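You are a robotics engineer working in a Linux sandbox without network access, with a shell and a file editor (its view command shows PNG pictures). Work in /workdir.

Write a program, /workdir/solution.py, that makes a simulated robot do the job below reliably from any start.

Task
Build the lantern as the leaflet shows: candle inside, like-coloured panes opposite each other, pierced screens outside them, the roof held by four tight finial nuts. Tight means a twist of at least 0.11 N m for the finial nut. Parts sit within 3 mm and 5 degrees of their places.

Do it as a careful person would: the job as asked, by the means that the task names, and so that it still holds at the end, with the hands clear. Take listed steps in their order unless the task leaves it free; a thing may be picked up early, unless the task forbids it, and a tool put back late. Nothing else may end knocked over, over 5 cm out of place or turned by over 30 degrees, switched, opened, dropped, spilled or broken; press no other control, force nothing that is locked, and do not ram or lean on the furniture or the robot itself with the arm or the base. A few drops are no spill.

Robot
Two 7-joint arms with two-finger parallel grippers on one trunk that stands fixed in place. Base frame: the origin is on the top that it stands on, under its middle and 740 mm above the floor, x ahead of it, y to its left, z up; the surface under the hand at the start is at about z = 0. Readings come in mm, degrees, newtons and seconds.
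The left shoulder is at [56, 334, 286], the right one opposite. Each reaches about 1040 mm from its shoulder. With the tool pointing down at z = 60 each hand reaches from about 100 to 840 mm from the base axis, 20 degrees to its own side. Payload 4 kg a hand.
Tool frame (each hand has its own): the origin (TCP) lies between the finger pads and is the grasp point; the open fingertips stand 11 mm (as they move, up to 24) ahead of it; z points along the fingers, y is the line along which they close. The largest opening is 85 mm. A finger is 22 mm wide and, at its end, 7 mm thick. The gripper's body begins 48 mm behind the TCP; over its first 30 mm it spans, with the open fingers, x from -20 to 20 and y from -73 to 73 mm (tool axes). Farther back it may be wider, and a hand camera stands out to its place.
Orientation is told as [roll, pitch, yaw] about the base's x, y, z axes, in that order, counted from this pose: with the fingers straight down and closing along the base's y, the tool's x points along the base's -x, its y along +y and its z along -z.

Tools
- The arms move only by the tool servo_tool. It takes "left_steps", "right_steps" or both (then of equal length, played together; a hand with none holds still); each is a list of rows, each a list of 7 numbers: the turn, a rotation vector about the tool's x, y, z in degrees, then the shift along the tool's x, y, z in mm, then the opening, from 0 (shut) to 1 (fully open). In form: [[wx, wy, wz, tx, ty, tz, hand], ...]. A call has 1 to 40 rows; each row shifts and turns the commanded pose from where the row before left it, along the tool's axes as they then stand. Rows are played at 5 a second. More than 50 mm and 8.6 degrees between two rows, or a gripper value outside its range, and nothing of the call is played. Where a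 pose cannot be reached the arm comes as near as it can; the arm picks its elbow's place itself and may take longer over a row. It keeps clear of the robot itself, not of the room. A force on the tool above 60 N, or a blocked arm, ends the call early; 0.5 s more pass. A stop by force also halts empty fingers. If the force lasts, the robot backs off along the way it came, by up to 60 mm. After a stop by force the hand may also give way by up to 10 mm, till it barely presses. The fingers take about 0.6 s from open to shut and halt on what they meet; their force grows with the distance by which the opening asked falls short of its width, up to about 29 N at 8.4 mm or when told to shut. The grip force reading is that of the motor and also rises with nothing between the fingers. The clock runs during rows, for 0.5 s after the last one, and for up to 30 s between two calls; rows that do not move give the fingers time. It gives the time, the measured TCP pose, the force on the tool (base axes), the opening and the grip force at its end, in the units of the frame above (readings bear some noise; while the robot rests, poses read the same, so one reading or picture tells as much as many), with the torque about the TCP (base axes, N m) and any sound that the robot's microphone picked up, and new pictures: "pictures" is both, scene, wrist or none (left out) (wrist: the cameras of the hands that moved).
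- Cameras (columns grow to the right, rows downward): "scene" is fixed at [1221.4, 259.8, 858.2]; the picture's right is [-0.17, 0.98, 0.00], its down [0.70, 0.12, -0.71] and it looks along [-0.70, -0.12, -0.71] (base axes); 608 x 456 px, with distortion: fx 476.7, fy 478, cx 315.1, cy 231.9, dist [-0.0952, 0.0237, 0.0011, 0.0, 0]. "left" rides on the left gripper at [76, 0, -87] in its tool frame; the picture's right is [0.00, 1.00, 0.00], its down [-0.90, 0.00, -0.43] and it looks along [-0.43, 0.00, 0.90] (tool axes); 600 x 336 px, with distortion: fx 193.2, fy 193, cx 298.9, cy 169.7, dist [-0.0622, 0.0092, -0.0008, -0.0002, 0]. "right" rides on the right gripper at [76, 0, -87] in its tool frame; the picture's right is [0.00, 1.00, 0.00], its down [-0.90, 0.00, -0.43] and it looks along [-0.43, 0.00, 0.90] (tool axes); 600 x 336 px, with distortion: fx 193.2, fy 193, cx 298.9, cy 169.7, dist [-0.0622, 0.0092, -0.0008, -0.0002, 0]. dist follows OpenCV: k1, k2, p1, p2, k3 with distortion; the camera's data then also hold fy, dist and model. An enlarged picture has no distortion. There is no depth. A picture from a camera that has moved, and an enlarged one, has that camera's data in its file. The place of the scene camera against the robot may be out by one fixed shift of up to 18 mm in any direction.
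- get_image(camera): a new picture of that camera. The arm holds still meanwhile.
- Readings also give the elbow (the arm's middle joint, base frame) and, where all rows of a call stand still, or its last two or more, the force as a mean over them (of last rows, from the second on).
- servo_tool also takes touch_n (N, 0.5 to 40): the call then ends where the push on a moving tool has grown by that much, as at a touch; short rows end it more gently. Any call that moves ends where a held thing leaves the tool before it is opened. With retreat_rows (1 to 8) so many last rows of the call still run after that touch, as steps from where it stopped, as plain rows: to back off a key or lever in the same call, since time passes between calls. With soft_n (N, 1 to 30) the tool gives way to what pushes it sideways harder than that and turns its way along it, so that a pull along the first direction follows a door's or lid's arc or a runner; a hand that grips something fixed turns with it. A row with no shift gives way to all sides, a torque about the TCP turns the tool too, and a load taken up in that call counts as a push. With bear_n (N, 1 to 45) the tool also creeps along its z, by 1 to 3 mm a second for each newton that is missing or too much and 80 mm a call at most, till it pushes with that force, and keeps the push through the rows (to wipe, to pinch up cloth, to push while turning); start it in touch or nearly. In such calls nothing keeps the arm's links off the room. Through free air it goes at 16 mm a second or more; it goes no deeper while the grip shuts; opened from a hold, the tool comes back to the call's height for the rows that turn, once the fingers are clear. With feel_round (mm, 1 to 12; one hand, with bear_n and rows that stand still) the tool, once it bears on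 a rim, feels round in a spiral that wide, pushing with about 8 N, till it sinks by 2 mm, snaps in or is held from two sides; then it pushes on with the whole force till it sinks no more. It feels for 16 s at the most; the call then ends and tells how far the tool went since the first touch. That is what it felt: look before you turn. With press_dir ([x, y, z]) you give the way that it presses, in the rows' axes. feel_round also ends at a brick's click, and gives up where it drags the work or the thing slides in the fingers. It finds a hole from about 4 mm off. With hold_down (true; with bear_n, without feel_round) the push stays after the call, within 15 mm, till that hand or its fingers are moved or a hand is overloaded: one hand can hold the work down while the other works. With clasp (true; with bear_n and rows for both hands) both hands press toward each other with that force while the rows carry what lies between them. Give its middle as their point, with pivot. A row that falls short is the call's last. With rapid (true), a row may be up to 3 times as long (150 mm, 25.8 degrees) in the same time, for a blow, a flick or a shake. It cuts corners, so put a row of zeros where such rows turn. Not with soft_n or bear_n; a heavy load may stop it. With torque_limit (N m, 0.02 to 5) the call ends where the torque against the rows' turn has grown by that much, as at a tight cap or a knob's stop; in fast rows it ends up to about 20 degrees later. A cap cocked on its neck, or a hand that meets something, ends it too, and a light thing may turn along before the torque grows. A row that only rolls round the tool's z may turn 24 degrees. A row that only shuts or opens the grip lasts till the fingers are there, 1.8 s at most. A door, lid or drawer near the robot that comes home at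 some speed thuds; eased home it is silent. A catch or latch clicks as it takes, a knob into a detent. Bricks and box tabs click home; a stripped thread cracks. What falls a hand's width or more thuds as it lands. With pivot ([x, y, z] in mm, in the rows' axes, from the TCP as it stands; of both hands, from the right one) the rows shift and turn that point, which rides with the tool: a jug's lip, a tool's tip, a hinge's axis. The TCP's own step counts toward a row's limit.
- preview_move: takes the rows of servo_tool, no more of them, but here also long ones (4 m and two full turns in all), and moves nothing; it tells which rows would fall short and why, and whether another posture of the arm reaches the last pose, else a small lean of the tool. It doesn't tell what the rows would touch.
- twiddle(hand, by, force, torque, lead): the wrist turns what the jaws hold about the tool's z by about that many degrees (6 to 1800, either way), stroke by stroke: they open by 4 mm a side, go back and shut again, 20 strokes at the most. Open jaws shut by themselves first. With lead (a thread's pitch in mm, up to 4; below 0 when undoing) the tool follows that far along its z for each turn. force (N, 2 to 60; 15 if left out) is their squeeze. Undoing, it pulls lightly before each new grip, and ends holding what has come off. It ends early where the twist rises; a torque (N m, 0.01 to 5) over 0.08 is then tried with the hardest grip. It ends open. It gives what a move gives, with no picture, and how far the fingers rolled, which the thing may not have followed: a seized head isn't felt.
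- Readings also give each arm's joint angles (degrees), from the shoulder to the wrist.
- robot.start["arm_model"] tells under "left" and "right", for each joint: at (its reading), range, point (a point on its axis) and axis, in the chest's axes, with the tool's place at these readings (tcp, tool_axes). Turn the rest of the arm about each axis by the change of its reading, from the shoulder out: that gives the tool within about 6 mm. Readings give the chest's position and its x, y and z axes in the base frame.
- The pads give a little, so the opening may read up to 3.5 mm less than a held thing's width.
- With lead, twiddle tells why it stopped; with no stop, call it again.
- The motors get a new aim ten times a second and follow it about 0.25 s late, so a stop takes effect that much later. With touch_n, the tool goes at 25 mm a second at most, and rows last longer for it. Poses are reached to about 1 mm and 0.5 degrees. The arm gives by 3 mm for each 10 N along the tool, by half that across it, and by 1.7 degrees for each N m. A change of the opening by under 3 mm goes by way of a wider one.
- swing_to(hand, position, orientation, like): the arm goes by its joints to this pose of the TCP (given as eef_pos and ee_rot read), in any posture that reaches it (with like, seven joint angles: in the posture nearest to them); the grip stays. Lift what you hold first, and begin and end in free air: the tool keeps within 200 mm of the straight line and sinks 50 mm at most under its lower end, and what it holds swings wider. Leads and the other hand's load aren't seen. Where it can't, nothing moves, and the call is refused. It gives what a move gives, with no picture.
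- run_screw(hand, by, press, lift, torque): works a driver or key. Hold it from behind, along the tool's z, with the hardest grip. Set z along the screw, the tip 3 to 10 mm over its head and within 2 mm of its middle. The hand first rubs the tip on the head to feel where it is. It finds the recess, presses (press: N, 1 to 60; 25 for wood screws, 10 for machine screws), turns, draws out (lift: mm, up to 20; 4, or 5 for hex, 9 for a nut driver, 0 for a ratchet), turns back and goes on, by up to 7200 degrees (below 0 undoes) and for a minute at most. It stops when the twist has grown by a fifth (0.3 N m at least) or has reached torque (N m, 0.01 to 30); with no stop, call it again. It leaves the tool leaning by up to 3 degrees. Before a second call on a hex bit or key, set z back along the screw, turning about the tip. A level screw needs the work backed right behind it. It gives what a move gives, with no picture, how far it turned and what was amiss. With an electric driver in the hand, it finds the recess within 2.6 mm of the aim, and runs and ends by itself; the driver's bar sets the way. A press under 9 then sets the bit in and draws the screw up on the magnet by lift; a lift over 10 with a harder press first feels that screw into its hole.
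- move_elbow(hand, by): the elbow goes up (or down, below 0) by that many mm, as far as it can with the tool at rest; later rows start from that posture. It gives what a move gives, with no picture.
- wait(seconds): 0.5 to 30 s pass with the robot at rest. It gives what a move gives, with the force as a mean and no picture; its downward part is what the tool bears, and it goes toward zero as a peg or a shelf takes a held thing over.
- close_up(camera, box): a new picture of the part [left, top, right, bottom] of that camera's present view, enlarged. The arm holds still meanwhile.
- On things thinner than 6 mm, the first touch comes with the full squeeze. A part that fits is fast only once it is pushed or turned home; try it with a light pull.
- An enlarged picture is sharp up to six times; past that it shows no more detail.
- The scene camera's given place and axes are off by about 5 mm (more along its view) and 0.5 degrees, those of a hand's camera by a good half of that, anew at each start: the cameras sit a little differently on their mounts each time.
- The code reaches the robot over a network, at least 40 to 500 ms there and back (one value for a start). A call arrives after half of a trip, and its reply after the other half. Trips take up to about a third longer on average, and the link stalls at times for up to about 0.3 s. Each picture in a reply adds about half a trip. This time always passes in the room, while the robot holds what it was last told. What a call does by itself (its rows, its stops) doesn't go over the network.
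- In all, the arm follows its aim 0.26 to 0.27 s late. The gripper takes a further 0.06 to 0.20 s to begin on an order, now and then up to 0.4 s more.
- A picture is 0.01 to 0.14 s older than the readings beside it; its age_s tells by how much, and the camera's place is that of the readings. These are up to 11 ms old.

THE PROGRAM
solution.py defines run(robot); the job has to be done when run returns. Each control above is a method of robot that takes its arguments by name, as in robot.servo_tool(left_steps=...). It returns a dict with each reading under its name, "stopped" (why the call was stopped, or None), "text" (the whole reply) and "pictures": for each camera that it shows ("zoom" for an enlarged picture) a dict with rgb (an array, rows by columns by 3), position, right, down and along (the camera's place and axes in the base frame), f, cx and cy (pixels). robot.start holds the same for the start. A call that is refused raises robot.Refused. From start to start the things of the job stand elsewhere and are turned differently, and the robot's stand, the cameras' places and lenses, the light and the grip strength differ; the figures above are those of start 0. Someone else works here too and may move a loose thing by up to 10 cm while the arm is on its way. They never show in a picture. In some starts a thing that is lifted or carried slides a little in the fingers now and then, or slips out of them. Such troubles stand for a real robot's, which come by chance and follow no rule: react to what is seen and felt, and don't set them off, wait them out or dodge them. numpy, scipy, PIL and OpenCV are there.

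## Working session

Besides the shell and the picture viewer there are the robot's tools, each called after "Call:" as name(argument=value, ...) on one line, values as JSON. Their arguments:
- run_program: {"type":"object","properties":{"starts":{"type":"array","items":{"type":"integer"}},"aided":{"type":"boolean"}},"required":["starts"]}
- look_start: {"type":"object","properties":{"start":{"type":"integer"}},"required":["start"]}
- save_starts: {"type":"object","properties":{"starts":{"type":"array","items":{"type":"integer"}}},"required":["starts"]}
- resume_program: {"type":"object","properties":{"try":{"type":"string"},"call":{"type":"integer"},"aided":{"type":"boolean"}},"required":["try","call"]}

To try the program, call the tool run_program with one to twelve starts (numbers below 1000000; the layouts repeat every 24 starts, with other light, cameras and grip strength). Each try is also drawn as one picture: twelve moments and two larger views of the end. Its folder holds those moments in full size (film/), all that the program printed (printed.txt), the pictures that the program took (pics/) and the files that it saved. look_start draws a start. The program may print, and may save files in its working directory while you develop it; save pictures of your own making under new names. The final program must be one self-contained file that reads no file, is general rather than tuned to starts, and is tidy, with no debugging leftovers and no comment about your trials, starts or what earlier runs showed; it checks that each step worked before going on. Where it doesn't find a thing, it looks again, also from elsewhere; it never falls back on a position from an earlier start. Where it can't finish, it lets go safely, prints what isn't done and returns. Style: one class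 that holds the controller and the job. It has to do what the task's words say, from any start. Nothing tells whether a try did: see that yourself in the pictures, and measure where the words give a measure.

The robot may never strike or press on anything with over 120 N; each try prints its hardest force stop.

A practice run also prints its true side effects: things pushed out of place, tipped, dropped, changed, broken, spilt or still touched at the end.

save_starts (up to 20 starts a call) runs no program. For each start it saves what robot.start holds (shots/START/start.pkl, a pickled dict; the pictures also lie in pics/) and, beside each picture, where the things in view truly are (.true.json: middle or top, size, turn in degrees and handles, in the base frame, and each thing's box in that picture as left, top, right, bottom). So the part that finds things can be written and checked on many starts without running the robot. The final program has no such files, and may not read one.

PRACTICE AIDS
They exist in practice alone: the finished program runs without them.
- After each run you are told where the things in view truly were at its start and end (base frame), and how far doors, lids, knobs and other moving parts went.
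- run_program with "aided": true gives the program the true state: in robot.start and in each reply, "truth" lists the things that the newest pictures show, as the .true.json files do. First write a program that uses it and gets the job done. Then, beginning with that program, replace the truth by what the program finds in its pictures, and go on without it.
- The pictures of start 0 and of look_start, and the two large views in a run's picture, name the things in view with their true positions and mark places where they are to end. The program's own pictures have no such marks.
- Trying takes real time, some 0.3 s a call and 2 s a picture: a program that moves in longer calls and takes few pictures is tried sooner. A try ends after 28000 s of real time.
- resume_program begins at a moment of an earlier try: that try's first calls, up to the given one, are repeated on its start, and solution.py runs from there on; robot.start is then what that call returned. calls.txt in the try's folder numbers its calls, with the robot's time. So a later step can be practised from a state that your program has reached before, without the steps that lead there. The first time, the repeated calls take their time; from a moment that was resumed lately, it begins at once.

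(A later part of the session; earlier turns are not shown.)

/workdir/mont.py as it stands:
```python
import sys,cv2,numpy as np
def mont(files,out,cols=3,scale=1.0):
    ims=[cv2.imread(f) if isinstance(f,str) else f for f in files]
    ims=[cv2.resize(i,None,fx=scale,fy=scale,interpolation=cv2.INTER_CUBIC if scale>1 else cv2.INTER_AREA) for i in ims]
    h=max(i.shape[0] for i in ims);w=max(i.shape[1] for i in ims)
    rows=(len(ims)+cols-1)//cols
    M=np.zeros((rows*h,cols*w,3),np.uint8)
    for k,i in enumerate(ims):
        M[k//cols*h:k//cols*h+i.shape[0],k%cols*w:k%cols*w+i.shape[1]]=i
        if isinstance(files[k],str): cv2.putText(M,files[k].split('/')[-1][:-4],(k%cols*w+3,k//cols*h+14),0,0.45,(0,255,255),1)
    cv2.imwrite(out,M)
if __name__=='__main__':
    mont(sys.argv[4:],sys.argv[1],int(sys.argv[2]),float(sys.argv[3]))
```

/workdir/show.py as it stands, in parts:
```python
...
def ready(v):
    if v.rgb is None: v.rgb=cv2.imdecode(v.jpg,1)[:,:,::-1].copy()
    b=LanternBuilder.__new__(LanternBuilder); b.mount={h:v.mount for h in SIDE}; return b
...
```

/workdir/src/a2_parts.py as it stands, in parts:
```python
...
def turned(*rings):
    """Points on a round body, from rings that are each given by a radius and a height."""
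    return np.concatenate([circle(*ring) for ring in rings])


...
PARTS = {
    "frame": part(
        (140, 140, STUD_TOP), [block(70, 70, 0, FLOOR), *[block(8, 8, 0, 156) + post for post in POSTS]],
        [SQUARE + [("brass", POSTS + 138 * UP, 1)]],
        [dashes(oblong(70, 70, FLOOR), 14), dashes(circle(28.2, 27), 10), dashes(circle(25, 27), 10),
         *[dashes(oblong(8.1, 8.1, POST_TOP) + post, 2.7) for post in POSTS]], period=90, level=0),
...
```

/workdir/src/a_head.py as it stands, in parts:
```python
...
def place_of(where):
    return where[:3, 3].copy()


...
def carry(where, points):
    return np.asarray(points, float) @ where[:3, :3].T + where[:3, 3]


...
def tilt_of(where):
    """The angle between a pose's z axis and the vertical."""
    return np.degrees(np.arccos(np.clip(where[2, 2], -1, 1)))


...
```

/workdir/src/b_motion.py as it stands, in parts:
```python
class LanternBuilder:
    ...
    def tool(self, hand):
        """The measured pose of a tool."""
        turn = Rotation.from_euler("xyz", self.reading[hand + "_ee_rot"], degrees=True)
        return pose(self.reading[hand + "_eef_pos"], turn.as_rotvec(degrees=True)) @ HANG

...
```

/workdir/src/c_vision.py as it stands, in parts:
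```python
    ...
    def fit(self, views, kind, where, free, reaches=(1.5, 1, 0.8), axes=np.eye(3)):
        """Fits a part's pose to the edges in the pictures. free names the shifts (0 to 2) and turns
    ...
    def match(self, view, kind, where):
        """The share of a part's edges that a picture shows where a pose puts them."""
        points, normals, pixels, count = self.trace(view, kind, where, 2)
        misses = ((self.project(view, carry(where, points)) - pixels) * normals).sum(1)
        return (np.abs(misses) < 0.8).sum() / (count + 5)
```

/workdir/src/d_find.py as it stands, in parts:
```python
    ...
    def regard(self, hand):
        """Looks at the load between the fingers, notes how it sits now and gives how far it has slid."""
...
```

```bash
cd /workdir && cat src/a_head.py src/a2_parts.py src/b_motion.py; cat mk.py; cat /tmp/c2.py /tmp/c3.py
```

```text
"""Builds the pierced lantern: candle, panes, screens, roof and four finial nuts.

Lengths are in mm and angles in degrees. A pose is a 4 x 4 matrix in the base
frame; the origin of a part is the middle of its foot, with z along its height.
"""
from functools import partial
from itertools import islice, product
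from types import SimpleNamespace

import cv2
import numpy as np
from numpy.linalg import inv, norm
from scipy.ndimage import binary_dilation, binary_opening, label
from scipy.optimize import least_squares
from scipy.spatial import cKDTree
from scipy.spatial.transform import Rotation


def pose(place=(0, 0, 0), turn=(0, 0, 0)):
    """The pose at a place, turned by a rotation vector."""
    result = np.eye(4)
    result[:3, :3] = cv2.Rodrigues(np.radians(np.array(turn, float)))[0]
    result[:3, 3] = place
    return result


def shift(x=0, y=0, z=0):
    return pose((x, y, z))


def spin(angle):
    return pose(turn=(0, 0, angle))


def pitch(angle):
    return pose(turn=(0, angle, 0))


def swing(centre, turn):
    """The motion that turns things about a point."""
    return pose(centre, turn) @ pose(-np.array(centre, float))


def place_of(where):
    return where[:3, 3].copy()


def turn_of(where):
    return Rotation.from_matrix(where[:3, :3]).as_rotvec(degrees=True)


def between(start, goal, pace):
    """Poses that lead straight to a goal, by no more than so many mm and 8 degrees a step."""
    step, turn = place_of(inv(start) @ goal), turn_of(inv(start) @ goal)
    count = int(max(norm(step) / pace, norm(turn) / 8.1)) + 1
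    return [start @ pose(step * part, turn * part) for part in np.arange(1, count + 1) / count]


def carry(where, points):
    return np.asarray(points, float) @ where[:3, :3].T + where[:3, 3]


def unit(vector):
    return vector / np.maximum(norm(vector, axis=-1, keepdims=True), 1e-9)


def bearing(vector):
    return np.degrees(np.arctan2(vector[1], vector[0]))


def heading(angle):
    return np.array([np.cos(np.radians(angle)), np.sin(np.radians(angle)), 0])


def wrap(angle, period=360):
    return (angle + period / 2) % period - period / 2


def tilt_of(where):
    """The angle between a pose's z axis and the vertical."""
    return np.degrees(np.arccos(np.clip(where[2, 2], -1, 1)))


# The robot.
UP = np.array([0.0, 0.0, 1.0])
HANG = pitch(180)
SIDE = {"left": 1, "right": -1}
UPPER_ARM, FOREARM, WRIST, REACH = 420.8, 314.3, 309.5, 715
FULL_OPENING, FINGERTIP, APPROACH, SLIDE = 85, 23.5, 60, 25
MOUNT = shift(76, 0, -87) @ pitch(-25.5) @ spin(90)


def finger_reach(opening):
    """How far the fingertips stand ahead of the TCP."""
    return FINGERTIP - 12.5 * (opening / FULL_OPENING) ** 2


def lattice(*axes):
    return np.stack(np.meshgrid(*axes, indexing="ij"), -1).reshape(-1, len(axes)).astype(float)


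def span(reach, step):
    """Even steps from -reach to reach."""
    return np.linspace(-reach, reach, 2 * round(reach / step) + 1)


def oblong(x, y, z):
    return np.array([(x, y, z), (-x, y, z), (-x, -y, z), (x, -y, z)], float)


def circle(radius, z, count=24):
    return np.array([radius * heading(360 * i / count) + z * UP for i in range(count)])


def dashes(corners, step):
    """Cuts a closed polygon into short pieces, each given by its two ends."""
    ring = np.concatenate([corners, corners[:1]])
    run = np.r_[0, np.cumsum(norm(np.diff(ring, axis=0), axis=1))]
    marks = np.arange(step / 2, run[-1], step)[:, None] + (-0.2, 0.2)
    return np.stack([np.interp(marks, run, column) for column in ring.T], -1)


def block(x, y, low, high):
    """Points that fill an upright box."""
    return lattice(span(x, 6), span(y, min(y, 6)), span((high - low) / 2, min(6, high - low) / 2) + (low + high) / 2)


def turned(*rings):
    """Points on a round body, from rings that are each given by a radius and a height."""
    return np.concatenate([circle(*ring) for ring in rings])


def part(size, bulk, signs, edges=(), bodies=(), colour=None, tilts=(), period=15, level=8):
    """A kind of part. bulk fills it. signs tell it in a survey: lists of a colour, points at one
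    height and a weight. The cameras fit the edges of its upward faces and the outlines of convex
    bodies. It can rest at these tilts, looks the same after a turn by its period, and is sought at its level."""
    return SimpleNamespace(size=np.array(size, float), bulk=np.concatenate(bulk), signs=signs,
                           edges=np.concatenate([np.zeros((0, 2, 3)), *edges]), bodies=bodies,
                           colour=colour, tilts=tilts, period=period, level=level)


def sheet(colour, thickness, end):
    """A pane or a screen. Its corners are cut off; end is the edge of the cut that shows best."""
    signs = [(colour, lattice(span(38, 19), (0,), (height,)), 0.5) for height in (50, 120)]
    signs += [(colour, lattice(span(30, 30), (-20, 20), (120,)), -0.5),
              (colour, lattice((-54, 54), (0,), (120,)), -0.5)]
    sides = lattice(span(40, 4), (-thickness / 2, thickness / 2), (124,))[:, None] + lattice((-0.2, 0.2), (0,), (0,))
    ends = lattice((-end, end), span(0.5, 0.2), (166 - end,))[:, None] + lattice((0,), (-0.2, 0.2), (0,))
    return part((90, thickness, 124), [block(45, thickness / 2, 0, 124)], [signs], [sides, ends], period=180)


# The parts.
FLOOR, POST_TOP, THREAD_TOP, STUD_TOP, PLATE, BOARD = 18, 146, 154.5, 160, 3, 8
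POSTS = oblong(54, 54, 0)
TORQUE = 0.2  # N m: well over what counts as tight, and under what makes the fingers slip.
SQUARE = [("brass", dashes(oblong(reach, reach, 15), 30)[:, 0], weight) for reach, weight in ((60, 1), (80, -1))]
PARTS = {
    "frame": part(
        (140, 140, STUD_TOP), [block(70, 70, 0, FLOOR), *[block(8, 8, 0, 156) + post for post in POSTS]],
        [SQUARE + [("brass", POSTS + 138 * UP, 1)]],
        [dashes(oblong(70, 70, FLOOR), 14), dashes(circle(28.2, 27), 10), dashes(circle(25, 27), 10),
         *[dashes(oblong(8.1, 8.1, POST_TOP) + post, 2.7) for post in POSTS]], period=90, level=0),
    "roof": part(
        (138, 138, 80), [block(69, 69, 0, PLATE), block(32, 32, 0, 40), block(11, 11, 40, 78)],
        [SQUARE + [("brass", POSTS + 138 * UP, -0.3)]],
        [dashes(oblong(69, 69, PLATE), 6), *[dashes(circle(3.7, PLATE) + post, 2) for post in POSTS]], period=90),
    "candle": part(
        (44, 44, 86), [block(20, 20, 0, 65), block(3, 3, 65, 86)],
        [[("white", circle(12, 70, 6), 1), ("white", circle(45, 70, 12), -1)],
         [("white", circle(14, 34, 6), 1), ("white", circle(55, 34, 12), -1)]],
        bodies=[turned((21.3, 0), (22, 1.5), (22, 63), (21, 65)),
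                turned((1.3, 62.5), (3.2, 66), (3.7, 70), (2.6, 78), (0.3, 86))], tilts=(0, 90)),
    "nut": part(
        (22, 22, 30), [block(10, 10, 0, 28)],
        [[("brass", circle(4, 17, 4), 1), ("brass", circle(25, 17, 12), -1)]],
        bodies=[turned((8.5, 0), (11, 5.7), (11, 18), (0.7, 30))], colour="yellow", tilts=(0, 88, 126)),
    "orange pane": sheet("orange", 3, 45),
    "purple pane": sheet("purple", 3, 45),
    "screen": sheet("brass", 2, 42),
}
PARTS["lantern"] = part(
    (140, 140, 226), [block(70, 70, 0, 149), PARTS["roof"].bulk + POST_TOP * UP,
                      *[block(10, 10, 149, 178) + post for post in POSTS]],
    [[(colour, points + 134 * UP, weight) for colour, points, weight in SQUARE]],
    [dashes(oblong(69, 69, POST_TOP + PLATE)[::-1], 4)], colour="brass", period=90, level=0)
PARTS["stud"] = part((6, 6, 11), [block(2, 2, 0, 11)], [], colour="steel",
                     bodies=[turned((2, 0), (2.7, 6), (2.7, 10.5), (1.9, 12.4), (0.2, 13.2))])
ROWS = (-78, -26, 26, 78)
SLOTS = lattice((65, -65), ROWS, (0,))
PARTS["rack"] = part(
    (220, 160, 124), [block(120, 100, 0, 22)],
    [[("glass", lattice((30, 65, 100), ROWS, (100,)), 1),
      ("glass", lattice((30, 65, 100), span(104, 52), (100,)), -0.5),
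      ("glass", lattice((10, 120), ROWS, (100,)), -0.3),
      ("brass", lattice((-30, -65, -100), ROWS, (100,)), 0.5)]],
    [PARTS["orange pane" if slot[0] > 0 else "screen"].edges + slot for slot in SLOTS], period=360)
KIT = {"rack": 1, "frame": 1, "roof": 1, "candle": 1, "nut": 4}
SHEETS = {"orange pane": "orange", "purple pane": "purple", "screen": "brass"}

# For each part: its width between the pads, and the opening with which the fingers go round it.
GRIPS = {"orange pane": (3, 26), "purple pane": (3, 26), "screen": (2, 26),
         "roof": (26, 50), "candle": (44, 70), "nut": (21.5, 35)}

# For each part in a hand: the middle and the radius of what shows, and the ways in which it can slide.
IN_HAND = {"roof": ((0, 0, 0), 80, [0, 1, 2, 5]), "candle": ((0, 0, 40), 55, [0, 2, 4]),
           "nut": ((0, 0, 15), 28, [2])}
MOUNT_FREEDOMS = [6, 7, 8, 9, 10, 11]

# Where a camera looks at a part from: the wrist's twist, the way out and aside, and the height.
NEAR = [(0, -40, -110, 385), (0, -40, 110, 385)]
STATIONS = {"frame": [(-100, 60, 0, 300), (0, 0, 0, 390), (0, 95, 0, 295), (100, 25, 0, 335)],
            "rack": [(0, 0, -70, 420), (0, 50, 0, 420), (0, 0, 70, 420)],
            "lantern": [(0, 0, -60, 420), (0, 0, 60, 420)],
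            **{kind: [(0, 0, 0, 295)] for kind in SHEETS}}

# The cells of the table that a survey covers.
CELL = 4
TABLE = lattice(np.arange(40, 1000, CELL), np.arange(-400, 680, CELL), (0,)).reshape(240, 270, 3)
FAN = [(356, 12), (548, 12), (716, 12), (716, -14), (716, -40), (548, -40), (548, -14), (356, -14), (356, -40)]

# Balls (x, y, z, radius) that fill a hand, in its tool's axes.
HAND = np.array([(0, side * y, z, 16) for side in (-1, 1) for y, z in ((45, -42), (58, -56), (55, -72), (25, -62))]
                + [(82, 0, -92, 24), (-40, 0, -88, 22), (50, -22, -145, 36), (50, 22, -145, 36), (0, 0, -95, 38)]
                + [(0, 0, -z, 48) for z in range(140, 360, 40)], float)
FINGER = [(x, 3.5, z, 5) for x in (-6, 6) for z in (17, 6, -6)] + [(0, 10, -18, 11), (0, 17, -30, 13)]

class LanternBuilder:
    def __init__(self, robot):
        self.robot = robot
        self.reading = dict(robot.start)
        self.aim = {hand: self.tool(hand) for hand in SIDE}
        self.trust = {hand: 1 for hand in SIDE}
        self.opening = {hand: FULL_OPENING for hand in SIDE}
        self.mount = {hand: MOUNT for hand in SIDE}
        self.lens = {hand: robot.start["pictures"][hand] for hand in SIDE}
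        self.shoulder = {
            hand: np.add(robot.start["chest position"],
                         robot.start["arm_model"][hand]["point"][0] * (1 - UP))
            for hand in SIDE}
        self.ceiling = 330
        self.load = {hand: None for hand in SIDE}
        self.calibrated = set()
        self.things, self.clearing, self.leaflet, self.frame = [], [], np.zeros((0, 3)), None

    # ---- Moving the arms ----

    def tool(self, hand):
        """The measured pose of a tool."""
        turn = Rotation.from_euler("xyz", self.reading[hand + "_ee_rot"], degrees=True)
        return pose(self.reading[hand + "_eef_pos"], turn.as_rotvec(degrees=True)) @ HANG

    def width(self, hand):
        return self.reading[hand + "_opening"]

    def push(self, hand):
        """The upward force on a tool."""
        return self.reading[hand + "_force"][2]

    def note(self, hand, reply, weight=None):
        """Takes in a reply. Rows count from the commanded pose, which no reading
        tells: it is tracked by a weighted mean of the readings, begun anew after
        a call that moves the tool by itself."""
        self.reading.update(reply)
        error = inv(self.aim[hand]) @ self.tool(hand)
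        if weight is None or "out of reach" in reply["text"] or norm(place_of(error)) > 12:
            self.trust[hand], weight = 0, 0.3
        if weight:
            self.trust[hand] = 0.85 * self.trust[hand] + weight
            gain = weight / self.trust[hand]
            self.aim[hand] = self.aim[hand] @ pose(place_of(error) * gain, turn_of(error) * gain)
        return reply

    def play(self, hand, path, rest=1, **options):
        """Moves a tool through poses; tells whether it got to the end unstopped."""
        path = list(path)
        path += [path[-1] if path else self.aim[hand]] * rest
        for first in range(0, len(path), 40):
            poses = [self.aim[hand], *path[first:first + 40]]
            steps = [inv(a) @ b for a, b in zip(poses, poses[1:])]
            rows = [[*turn_of(step).tolist(), *place_of(step).tolist(),
                     float(self.opening[hand] / FULL_OPENING)] for step in steps]
            reply = self.robot.servo_tool(**{hand + "_steps": rows}, **options)
            self.reading.update(reply)
            pace = max(norm(row[3:6]) for row in rows)
            self.aim[hand] = poses[-1]
            if reply["stopped"]:
                line = unit(place_of(poses[-1]) - place_of(poses[0]))
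                short = (place_of(self.tool(hand)) - place_of(poses[-1])) @ line
                self.aim[hand] = pose(line * short) @ poses[-1]
                self.note(hand, reply, 0 if "touch_n" in options else None)
                self.check_load(hand)
                return False
            weight = 0 if pace < 0.1 else 1 if "touch_n" in options else 1 / (1 + (pace / 15) ** 2)
            self.note(hand, reply, None if "bear_n" in options else weight)
        return True

    def check_load(self, hand):
        thing = self.load[hand]
        if thing and self.width(hand) < 0.45 * GRIPS[thing.kind][0]:
            self.load[hand] = None
            raise RuntimeError(f"the {thing.kind} slipped out of the fingers")

    def move(self, hand, goal, pace=30, **options):
        """Moves a tool straight to a pose, by so many mm a row."""
        return self.play(hand, between(self.aim[hand], goal, pace), **options)

    def rise(self, hand, by, **options):
        return self.move(hand, shift(z=by) @ self.aim[hand], **options)

    def grip(self, hand, opening):
        """Opens or shuts the fingers, and gives the width that they come to."""
        self.opening[hand] = opening
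        self.play(hand, [], rest=3)
        return self.width(hand)

    def limbs(self, hand, where):
        """The elbow and the wrist at a tool pose, in the usual elbow-up posture."""
        shoulder = self.shoulder[hand]
        wrist = carry(where, (0, 0, -WRIST))
        span, line = norm(wrist - shoulder), unit(wrist - shoulder)
        along = min(UPPER_ARM, (UPPER_ARM ** 2 - FOREARM ** 2 + span ** 2) / (2 * span))
        out = SIDE[hand] * unit(np.cross(UP, line))
        up = unit(unit(UP - line[2] * line) + 0.35 * out)
        return shoulder + along * line + np.sqrt(UPPER_ARM ** 2 - along ** 2) * up, wrist

    def twist(self, hand, where):
        """The turn of the last joint at a tool pose."""
        elbow, wrist = self.limbs(hand, where)
        return bearing((wrist - elbow) @ where[:3, :3])

    def slack(self, hand, where):
        """How much reach is left at a tool pose."""
        return REACH - norm(carry(where, (0, 0, -WRIST)) - self.shoulder[hand])

    def within_reach(self, hand, where, pivot):
        """Leans a tool pose outwards about a point, as far as its reach calls for."""
        axis = unit(np.cross(pivot - self.shoulder[hand], UP))
        for _ in range(120):
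            if self.slack(hand, where) >= 0:
                break
            where = swing(pivot, axis / 2) @ where
        return where

    def travel(self, hand, goal):
        """Goes up till the hand and its load clear everything, then across and down to a pose."""
        start, thing, hang = self.aim[hand], self.load[hand], FINGERTIP
        if norm(place_of(goal - start)[:2]) < 15 and norm(turn_of(inv(start) @ goal)) < 8:
            hang = -np.inf
        elif thing:
            bulk = carry(inv(thing.hold), PARTS[thing.kind].bulk)
            hang = SLIDE + max(-(bulk @ where[2, :3]).min() for where in (start, goal))
        begin, end = place_of(start), place_of(goal)
        joint = -SIDE[hand] * self.reading[hand + "_joint angles"][6]
        first = joint + wrap(self.twist(hand, start) - joint)
        last = self.twist(hand, goal)
        over = [np.r_[place[:2], max(place[2], self.ceiling + hang)] for place in (begin, end)]
        stations = [(*begin, 0), (*over[0], 0), (*over[1], 1), (*end, 1)]
        path = [start]
        for a, b in zip(stations, stations[1:]):
            previous = path[-1]
            for *place, part in np.linspace(a, b, 121)[1:]:
                axis = unit((1 - part) * start[:3, 2] + part * goal[:3, 2])
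                bend = np.degrees(np.arccos(np.clip(axis @ start[:3, 2], -1, 1)))
                where = pose(place, unit(np.cross(start[:3, 2], axis)) * bend) @ pose(-begin) @ start
                where = self.within_reach(hand, where, np.array(place))
                where = where @ spin(self.twist(hand, where) - first - part * (last - first))
                step = inv(path[-1]) @ where
                if norm(place_of(step)) > 45 or np.trace(step) < 2 + 2 * np.cos(np.radians(8)):
                    path += between(path[-1], previous, 46)
                previous = where
            if norm(previous - path[-1]) > 0.01:
                path += between(path[-1], previous, 46)
        if not self.play(hand, path[1:], rest=2):
            raise RuntimeError(f"the {hand} arm was stopped on its way")
        if norm(place_of(inv(goal) @ self.tool(hand))) > 12:
            raise RuntimeError(f"the {hand} arm could not get to {end.round()}")

    def park(self, hand):
        """Takes an arm up, out of the other one's way, and into its usual posture."""
        place = self.shoulder[hand] + ((380, 70, 90) if hand == "left" else (280, -40, 90))
        self.travel(hand, pose(place) @ spin(180) @ HANG)
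        usual = [0, 0, 0, 95, 0, 85, 0]
        if np.abs(np.subtract(self.reading[hand + "_joint angles"], usual)).max() > 50:
            self.note(hand, self.robot.swing_to(
                hand=hand, position=place.tolist(), orientation=[0, 0, 180], like=usual))

    # ---- Taking pictures ----

    def snap(self, hand, centre, size):
        """An enlarged picture of a ball of that radius, as a hand's camera sees it now."""
        lens, tool = self.lens[hand], self.tool(hand)
        ball = np.add(centre, size * unit(np.array(list(product((-1, 0, 1), repeat=3)), float)))
        seen = carry(inv(tool @ self.mount[hand]), ball)
        flat = np.clip(seen[:, :2] / np.maximum(seen[:, 2:], 1), -1.7, 1.7)
        square = (flat ** 2).sum(1, keepdims=True)
        flat *= 1 + square * (lens["dist"][0] + square * lens["dist"][1])
        pixels = flat * lens["f"] + (lens["cx"], lens["cy"])
        limit = np.array(lens["rgb"].shape[1::-1])
        half = np.minimum(np.ptp(pixels, axis=0) / 2, limit / 2)
        half = limit * max(*(half / limit), 1 / 12)
        middle = np.clip((pixels.min(0) + pixels.max(0)) / 2, half, limit - half)
        box = np.r_[middle - half, middle + half].round().astype(int).tolist()
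        picture = self.robot.close_up(camera=hand, box=box)["pictures"]["zoom"]
        return SimpleNamespace(hand=hand, tool=tool, width=self.width(hand), rgb=np.asarray(picture["rgb"]),
                               load=self.load[hand] and SimpleNamespace(**vars(self.load[hand])),
                               focus=picture["f"], middle=np.array([picture["cx"], picture["cy"]]))

    def view_from(self, hand, eye, twist=0):
        """Takes a hand's camera to a place, to look down from there."""
        yaw = bearing(eye - self.shoulder[hand]) + 180 + twist
        where = pose(eye) @ spin(yaw) @ HANG @ pose(-place_of(MOUNT))
        self.opening[hand] = FULL_OPENING
        self.travel(hand, self.within_reach(hand, where, eye))
import sys
P=['a_head','a2_parts','b_motion','c_vision','d_find','e_handle','f_job']+([] if 'final' in sys.argv else ['trace']+sys.argv[1:])
s=''.join(open(f'/workdir/src/{p}.py').read()+('\n' if p=='a2_parts' else '') for p in P)
compile(s,'solution.py','exec'); open('/workdir/solution.py','w').write(s); print(len(s.split('\n')),'lines')
import sys; sys.argv=['x']; sys.path.insert(0,'/workdir')
from show import *
D=[SimpleNamespace(**d) for d in pickle.load(open('/tmp/R.pkl','rb'))]
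for v in D: v.load=v.load and SimpleNamespace(**v.load)
C=[]
for v in D:
    t=[t for t in v.truth if 'candle' in t['name']]
    if v.regard[0]!='candle' or not t: continue
    t=t[0]; T=v.tool; E=v.regard[1]
    # true axis: in the tool's x-z plane, with the true tilt, nearest to the expected one
    c=[T[:3,0]*np.cos(a)+T[:3,2]*np.sin(a) for a in np.radians(np.arange(0,360,.25))]
    ref=T[:3,0] if t['tilt']>40 and v.hand=='left' else -T[:3,2] if abs(t['tilt']-(180-tilt_of(T)))<2.5 else E[:3,2]
    a=min(c,key=lambda a:abs(np.degrees(np.arccos(a[2]))-t['tilt'])+0.4*np.degrees(np.arccos(np.clip(a@ref,-1,1))))
    W=np.eye(4); W[:3,2]=a; W[:3,1]=T[:3,1]; W[:3,0]=np.cross(T[:3,1],a); W[:3,3]=np.array(t['centre'])-43*a
    W[:3,3]-=T[:3,1]*((W[:3,3]-T[:3,3])@T[:3,1]); v.W=W; C.append(v)
if __name__=='__main__':
    ims=[]
    for v in [C[i] for i in (0,4,7,10,13,14,30,36)]:
        b=ready(v); im=v.rgb[:,:,::-1].copy()
        P=np.concatenate([circle(22,0,48),circle(22,65,48),circle(18,65,48),[(0,0,z) for z in (65,70,75,80,86)],[(0,s*4,73) for s in (-1,1)]])
        u=b.project(v,carry(v.W,P)); lo=u.min(0)-20; hi=u.max(0)+20; c=(lo+hi)/2; h=(hi-lo).max()/2; k=480/(2*h)
        im=cv2.warpAffine(im,np.array([[k,0,-k*(c[0]-h)],[0,k,-k*(c[1]-h)]]),(480,480),flags=cv2.INTER_CUBIC)
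        for p in (u-c+h)*k: cv2.circle(im,(int(p[0]*16),int(p[1]*16)),20,(0,255,0),-1,cv2.LINE_AA,4)
        ims.append(im)
    mont(ims,'/workdir/pics/m.png',4,1)
import sys; sys.path.insert(0,'/tmp')
from c2 import *
import time
rng=np.random.default_rng(1); kind='candle'
def est(b,v,E,mode):
    tool=v.tool
    if mode==0: poses=[E]; shifts=-UP*np.arange(-3,32,1.)[:,None]
    if mode==1: poses=[swing(place_of(tool),a*tool[:3,1])@E for a in span(8,2)]; shifts=-UP*np.arange(-3,32,1.)[:,None]
    if mode==2: poses=[swing(place_of(tool),a*tool[:3,1])@E for a in span(8,2)]; shifts=(-UP*np.arange(-3,32,1.5)[:,None,None]+span(4.5,1.5)[:,None]*tool[:3,0]).reshape(-1,3)
    w=b.search([v],kind,poses,shifts,2)
    return b.fit([v],kind,w,[0,2,4],(3,2,1.5,1,.8),tool[:3,:3])
for mode in (0,1,2):
  for big in (0,1):
    R=[]; t=time.time()
    for v in C:
        b=ready(v); E=shift(z=big*rng.uniform(2,14))@pose(rng.normal(0,1,1)*v.tool[:3,0])@swing(place_of(v.tool),rng.normal(0,1+2*big)*v.tool[:3,1])@v.W
        w=est(b,v,E,mode); d=place_of(w-v.W)@v.tool[:3,:3]
        R.append((abs(d[0]),abs(d[2]),np.degrees(np.arccos(min(1,w[:3,2]@v.W[:3,2]))),b.match(v,kind,w)))
    R=np.array(R); print(mode,big,'med',np.median(R,0),'90%',np.percentile(R,90,0),'max',R.max(0),'minmatch',R[:,3].min().round(2),'bad',(R[:,:2].max(1)>3).sum(),len(R),round((time.time()-t)/len(R),2))
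```

```bash
cd /workdir && cat show.py | head -60; cat > /tmp/c4.py <<'EOF'
import sys; sys.path.insert(0,'/tmp')
from c2 import *
kind='candle'
for i,v in enumerate(C):
    b=ready(v); tool=v.tool
    w=b.fit([v],kind,v.W,[0,2,4],(3,2,1.5,1,.8),tool[:3,:3]); 
    d=place_of(w-v.W)@tool[:3,:3]; top=(carry(w,(0,0,65))-carry(v.W,(0,0,65)))@tool[:3,:3]
    E=v.regard[1]; e=place_of(E-v.W)@tool[:3,:3]
    print(i,v.hand,'foot',d.round(1),'top',top.round(1),'tilt',round(np.degrees(np.arcsin(np.cross(v.W[:3,2],w[:3,2])@tool[:3,1])),1),'m',round(b.match(v,kind,w),2),round(b.match(v,kind,v.W),2),'exp',e.round(1), 'hold',place_of(inv(v.W)@tool).round(0), round(180-tilt_of(inv(v.W)@tool)))
EOF
python3 mk.py && python3 /tmp/c4.py
```

```text
import sys,pickle,cv2,numpy as np,glob
sys.path.insert(0,'/workdir')
from types import SimpleNamespace
from mont import mont
exec(''.join(open(f'/workdir/src/{p}.py').read()+'\n' for p in ['a_head','a2_parts','b_motion','c_vision','d_find','e_handle','f_job']))
np.set_printoptions(suppress=True,precision=2,linewidth=200)
def views(run):
    out=[]
    for d in pickle.load(open(sorted(glob.glob(f'/workdir/runs/{run}*/log.pkl'),key=len)[0],'rb')):
        v=SimpleNamespace(**d); v.jpg=v.rgb; v.rgb=None; v.load=v.load and SimpleNamespace(**v.load); v.fits=d.get('fits',[]); out.append(v)
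    return out
def ready(v):
    if v.rgb is None: v.rgb=cv2.imdecode(v.jpg,1)[:,:,::-1].copy()
    b=LanternBuilder.__new__(LanternBuilder); b.mount={h:v.mount for h in SIDE}; return b
def draw(v,fits=None,text=''):
    b=ready(v); im=v.rgb[:,:,::-1].copy()
    for k,w,m in (v.fits if fits is None else fits):
        p,n=b.outline(v,k,w)
        for u in b.project(v,carry(w,p)): cv2.circle(im,(int(u[0]*16),int(u[1]*16)),14,(0,255,0),-1,cv2.LINE_AA,4)
        text+=f' {k} {m:.2f}'
    cv2.putText(im,f'{v.n} {text}',(4,16),0,.55,(0,255,255),1); return im
if __name__=='__main__':
    V=views(sys.argv[1]); sel=sys.argv[4:]
    W=[v for v in V if str(v.n) in sel or any(k in sel for k,_,_ in v.fits)]
    mont([draw(v) for v in W[:24]],'/workdir/pics/m.png',int(sys.argv[2]),float(sys.argv[3]))
1222 lines
0 left foot [ 0.8  0.  -2.7] top [ 2.2  0.  -2.6] tilt -1.2 m 0.76 0.67 exp [-0.1  0.   0.1] hold [-0. -0. 53.] 0
1 left foot [ 0.2 -0.  -3. ] top [ 1.3 -0.  -3. ] tilt -1.0 m 0.77 0.6 exp [-0.8  0.  -1.3] hold [ 0.  0. 53.] 0
2 left foot [ 0.8 -0.  -3.3] top [ 1.8 -0.  -3.2] tilt -0.9 m 0.77 0.7 exp [-0.2 -0.  -0.3] hold [ 1.  0. 55.] 0
3 left foot [ 1.8 -0.  -3.5] top [ 3.1 -0.  -3.4] tilt -1.1 m 0.89 0.76 exp [ 0.6  0.  -1.4] hold [ 1.  0. 55.] 0
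4 left foot [ 1.2 -0.  -0.7] top [ 1.2 -0.  -1.8] tilt 1.0 m 0.69 0.56 exp [0.2 0.  0.4] hold [ 2. -0. 21.] 90
5 right foot [ 1.8  0.  -4.5] top [ 2.5  0.  -4.6] tilt -0.6 m 0.66 0.71 exp [-0.8 -0.  -9.8] hold [-4. -0. 66.] 4
6 left foot [ 0.9 -0.  -1.9] top [ 0.9 -0.  -3. ] tilt 1.0 m 0.72 0.52 exp [ 0.3 -0.  -0.6] hold [ 2. -0. 20.] 90
7 right foot [ 1.5 -0.  -3.5] top [ 3.1 -0.  -3.5] tilt -1.4 m 0.74 0.67 exp [ 0.2  0.  -0.9] hold [ 0. -0. 57.] 0
8 left foot [ 1.3  0.  -2.5] top [ 2.3  0.  -2.5] tilt -0.9 m 0.77 0.76 exp [-0.2 -0.   0. ] hold [ 1.  0. 55.] 0
9 left foot [ 1.   0.  -3.9] top [ 2.3  0.  -3.9] tilt -1.1 m 0.86 0.69 exp [-0.2 -0.  -1.7] hold [ 2.  0. 55.] 0
10 left foot [ 1.1  0.  -3.2] top [ 2.2  0.  -3.1] tilt -0.9 m 0.85 0.72 exp [-0.6 -0.   0. ] hold [ 2.  0. 54.] 0
11 left foot [ 0.6  0.  -3.2] top [ 1.9  0.  -3.2] tilt -1.1 m 0.78 0.8 exp [ 1.3 -0.  -6.3] hold [ 3.  0. 54.] 0
12 left foot [ 1.  0. -2.] top [ 1.   0.  -2.8] tilt 0.7 m 0.74 0.62 exp [ 0.1 -0.  -0.6] hold [ 3. -0. 21.] 90
13 left foot [ 0.9  0.  -2.3] top [ 0.9  0.  -1.3] tilt -0.9 m 0.79 0.68 exp [ 0.   0.  -0.1] hold [ 3.  0. 21.] 90
14 right foot [ 1.6 -0.  -2.7] top [ 3.1 -0.  -2.7] tilt -1.3 m 0.86 0.75 exp [-0.4 -0.  -0.1] hold [ 0. -0. 57.] 0
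15 right foot [ 1.6 -0.  -2.7] top [ 2.5 -0.  -2.6] tilt -0.8 m 0.78 0.79 exp [ 1.6  0.  -3.8] hold [ 1.  0. 57.] 1
16 left foot [ 1.  -0.  -3.5] top [ 2.8 -0.  -3.3] tilt -1.6 m 0.8 0.72 exp [-1.1  0.   0.4] hold [ 1.  0. 53.] 6
17 left foot [ 1.1 -0.  -3.6] top [ 2.2 -0.  -3.5] tilt -1.1 m 0.84 0.77 exp [-0.2  0.  -1.5] hold [ 1.  0. 54.] 6
18 left foot [ 0.1 -0.  -2.7] top [ 1.3 -0.  -2.7] tilt -1.1 m 0.78 0.71 exp [-1.3 -0.   0.1] hold [ 1.  0. 54.] 0
19 left foot [ 1.5 -0.  -3.1] top [ 2.2 -0.  -3.1] tilt -0.6 m 0.8 0.8 exp [-0.   0.  -2.5] hold [ 1.  0. 56.] 0
20 left foot [ 0.5 -0.  -2.5] top [ 1.5 -0.  -2.5] tilt -0.9 m 0.89 0.81 exp [-1.  -0.   0.3] hold [ 2.  0. 54.] 0
21 left foot [ 1.1  0.  -2.3] top [ 1.6  0.  -2.3] tilt -0.4 m 0.83 0.74 exp [ 0.4  0.  -1. ] hold [ 1.  0. 54.] 0
22 left foot [ 1.1  0.  -1. ] top [ 1.1  0.  -1.8] tilt 0.7 m 0.72 0.64 exp [ 0.7 -0.  -0.1] hold [ 3.  0. 21.] 90
23 left foot [ 1.1  0.  -1.6] top [ 1.1  0.  -1.8] tilt 0.1 m 0.83 0.8 exp [0.1 0.  0.4] hold [ 3.  0. 21.] 90
24 right foot [ 1.1  0.  -2.7] top [ 0.9  0.  -2.7] tilt 0.3 m 0.84 0.69 exp [-0.1  0.  -0.4] hold [ 0.  0. 56.] 1
25 right foot [ 0.5  0.  -3.2] top [ 1.2  0.  -3.2] tilt -0.6 m 0.82 0.75 exp [ 0.5 -0.  -6.2] hold [ 0.  0. 57.] 0
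26 right foot [ 1.2 -0.  -2.2] top [ 1.1 -0.  -2.2] tilt 0.0 m 0.71 0.65 exp [ 0.7 -0.  -4.4] hold [ 0.  0. 56.] 0
27 right foot [ 0.7  0.  -2.9] top [ 2.   0.  -2.9] tilt -1.2 m 0.82 0.72 exp [  4.   -0.  -11.4] hold [ 0.  0. 56.] 0
28 left foot [ 0.5 -0.  -1.4] top [ 0.5 -0.  -2.2] tilt 0.7 m 0.73 0.63 exp [-0.   0.  -0.4] hold [ 4.  0. 21.] 90
29 left foot [ 1.  -0.  -1.5] top [ 1.  -0.  -2.6] tilt 0.9 m 0.81 0.77 exp [ 0.1 -0.   0.4] hold [ 4.  0. 21.] 90
30 right foot [ 0.3  0.  -3.3] top [ 1.6  0.  -3.3] tilt -1.2 m 0.76 0.68 exp [-0.9 -0.  -0.1] hold [ 1. -0. 56.] 1
31 right foot [ 0.9 -0.  -2.4] top [ 0.8 -0.  -2.4] tilt 0.0 m 0.72 0.71 exp [ 6.   0.  -4.5] hold [ 1. -0. 56.] 0
32 right foot [ 0.5 -0.  -2.9] top [ 1.  -0.  -2.9] tilt -0.4 m 0.78 0.62 exp [-0.3  0.  -1.5] hold [ 1.  0. 57.] 0
33 right foot [ 0.8 -0.  -2.9] top [ 1.1 -0.  -2.9] tilt -0.3 m 0.8 0.61 exp [-0.1  0.   4.2] hold [ 1.  0. 57.] 0
34 right foot [ 0.5  0.  -3.5] top [ 1.4  0.  -3.5] tilt -0.8 m 0.72 0.59 exp [  7.8   0.  -11.2] hold [ 2.  0. 62.] 2
35 left foot [ 0.3 -0.  -3. ] top [ 1.3 -0.  -3. ] tilt -0.9 m 0.78 0.63 exp [-1.3  0.  -0.3] hold [ 2.  0. 56.] 0
36 left foot [ 0.8  0.  -0.9] top [ 0.8  0.  -1.9] tilt 0.9 m 0.77 0.79 exp [ 0.3 -0.  -0.2] hold [ 4.  0. 20.] 90
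37 left foot [ 1.2  0.  -1.1] top [ 1.2  0.  -1.7] tilt 0.5 m 0.86 0.8 exp [0.5 0.  0.5] hold [ 3.  0. 21.] 90
38 right foot [ 0. -0.  1.] top [-1.8 -0.   1. ] tilt 1.6 m 0.58 0.55 exp [-0.1 -0.  -0.4] hold [ 0.  0. 57.] 1
39 right foot [1.5 0.  1.7] top [-2.2  0.   1.8] tilt 3.2 m 0.73 0.69 exp [ 7.8  0.  -5.3] hold [-0.  0. 57.] 0
40 left foot [ 0.7  0.  -1.1] top [ 0.7  0.  -1.5] tilt 0.4 m 0.59 0.52 exp [0.  0.  0.2] hold [ 5.  0. 21.] 90
41 left foot [ 1.  -0.  -0.9] top [ 1.  -0.  -1.6] tilt 0.6 m 0.71 0.63 exp [ 0.6  0.  -0. ] hold [ 3.  0. 20.] 90
42 left foot [ 0.7 -0.  -1.7] top [ 0.7 -0.  -2.1] tilt 0.4 m 0.86 0.77 exp [-0.1  0.  -0.4] hold [ 3.  0. 19.] 90
43 right foot [ 2.4 -0.   0.9] top [-2.3 -0.   1.2] tilt 4.2 m 0.77 0.65 exp [-4.1  0.  -1.9] hold [ 1.  0. 58.] 2
44 left foot [ 1.4  0.  -0.8] top [ 1.4  0.  -1.9] tilt 0.9 m 0.78 0.59 exp [ 1.  0. -0.] hold [ 3.  0. 20.] 90
45 left foot [ 1.7  0.  -1.2] top [ 1.7  0.  -2.3] tilt 1.0 m 0.85 0.57 exp [0.9 0.  0.4] hold [ 3.  0. 21.] 90
46 right foot [ 1.1 -0.  -4.2] top [ 2.6 -0.  -4.2] tilt -1.3 m 0.8 0.69 exp [ 0.1 -0.  -1.1] hold [ 1. -0. 57.] 1
47 right foot [ 1.3  0.  -2.3] top [ 1.8  0.  -2.3] tilt -0.5 m 0.79 0.76 exp [ 2.4  0.  -8.2] hold [ 0. -0. 56.] 1
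48 left foot [ 0.7  0.  -0.8] top [ 0.7  0.  -1.5] tilt 0.6 m 0.83 0.84 exp [ 0.5  0.  -0.1] hold [ 3. -0. 19.] 90
49 left foot [ 0.9 -0.  -1.3] top [ 0.9 -0.  -2.2] tilt 0.7 m 0.77 0.69 exp [ 0.4  0.  -0.8] hold [ 4. -0. 20.] 90
50 left foot [ 1.3  0.  -1.3] top [ 1.3  0.  -2. ] tilt 0.6 m 0.85 0.65 exp [0.5 0.  0.5] hold [ 4.  0. 20.] 90
51 right foot [ 0.7 -0.  -2.7] top [ 1.3 -0.  -2.7] tilt -0.5 m 0.73 0.78 exp [-0.2  0.  -0.5] hold [ 1.  0. 56.] 1
```

```bash
cd /workdir && cat > /tmp/c5.py <<'EOF'
import sys; sys.path.insert(0,'/tmp')
from c2 import *
kind='candle'
for r,fl in ((22,86),(22.3,86),(22.5,86),(22.7,86),(22.5,87)):
    PARTS[kind].bodies=[turned((r-.7,0),(r,1.5),(r,63),(r-1,65)),turned((1.3,62.5),(3.2,66),(3.7,70),(2.6,78),(0.3,fl))]
    R=[]
    for i,v in enumerate(C):
        b=ready(v); tool=v.tool
        w=b.fit([v],kind,v.W,[0,2,4],(3,2,1.5,1,.8),tool[:3,:3]); 
        d=place_of(w-v.W)@tool[:3,:3]
        R.append((d[0],d[2],np.degrees(np.arcsin(np.cross(v.W[:3,2],w[:3,2])@tool[:3,1])),b.match(v,kind,w),abs(v.W[:3,2]@tool[:3,2])>.7))
    R=np.array(R)
    print(r,fl,'top',np.median(R[R[:,4]>0],0),R[R[:,4]>0].std(0),'side',np.median(R[R[:,4]==0],0))
EOF
python3 /tmp/c5.py; grep -h -o '"name": "[^"]*candle[^}]*' shots/2/pics/*scene.true.json | head -2
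```

```text
22 86 top [ 1.01 -2.93 -0.86  0.78  1.  ] [0.54 1.31 1.2  0.06 0.  ] side [ 1.02 -1.21  0.68  0.77  0.  ]
22.3 86 top [ 0.34 -1.95 -0.66  0.79  1.  ] [1.12 1.22 1.51 0.05 0.  ] side [ 0.67 -0.79  0.3   0.78  0.  ]
22.5 86 top [-0.24 -1.39 -0.57  0.79  1.  ] [0.45 1.28 0.98 0.05 0.  ] side [ 0.48 -0.43  0.13  0.76  0.  ]
22.7 86 top [-0.67 -0.94 -0.42  0.79  1.  ] [0.5  1.37 0.94 0.05 0.  ] side [ 0.33 -0.09 -0.03  0.75  0.  ]
22.5 87 top [-0.32 -1.5  -0.73  0.78  1.  ] [0.53 1.87 1.19 0.06 0.  ] side [ 0.5  -0.41  0.15  0.76  0.  ]
"name": "pillar candle", "centre": [692.0, 426.0, 22.0], "size": [44.0, 44.0, 86.0], "yaw": -42.0, "tilt": 90, "foot_top_z": [-9.0, 53.0], "box": [450, 305, 487, 337]
```

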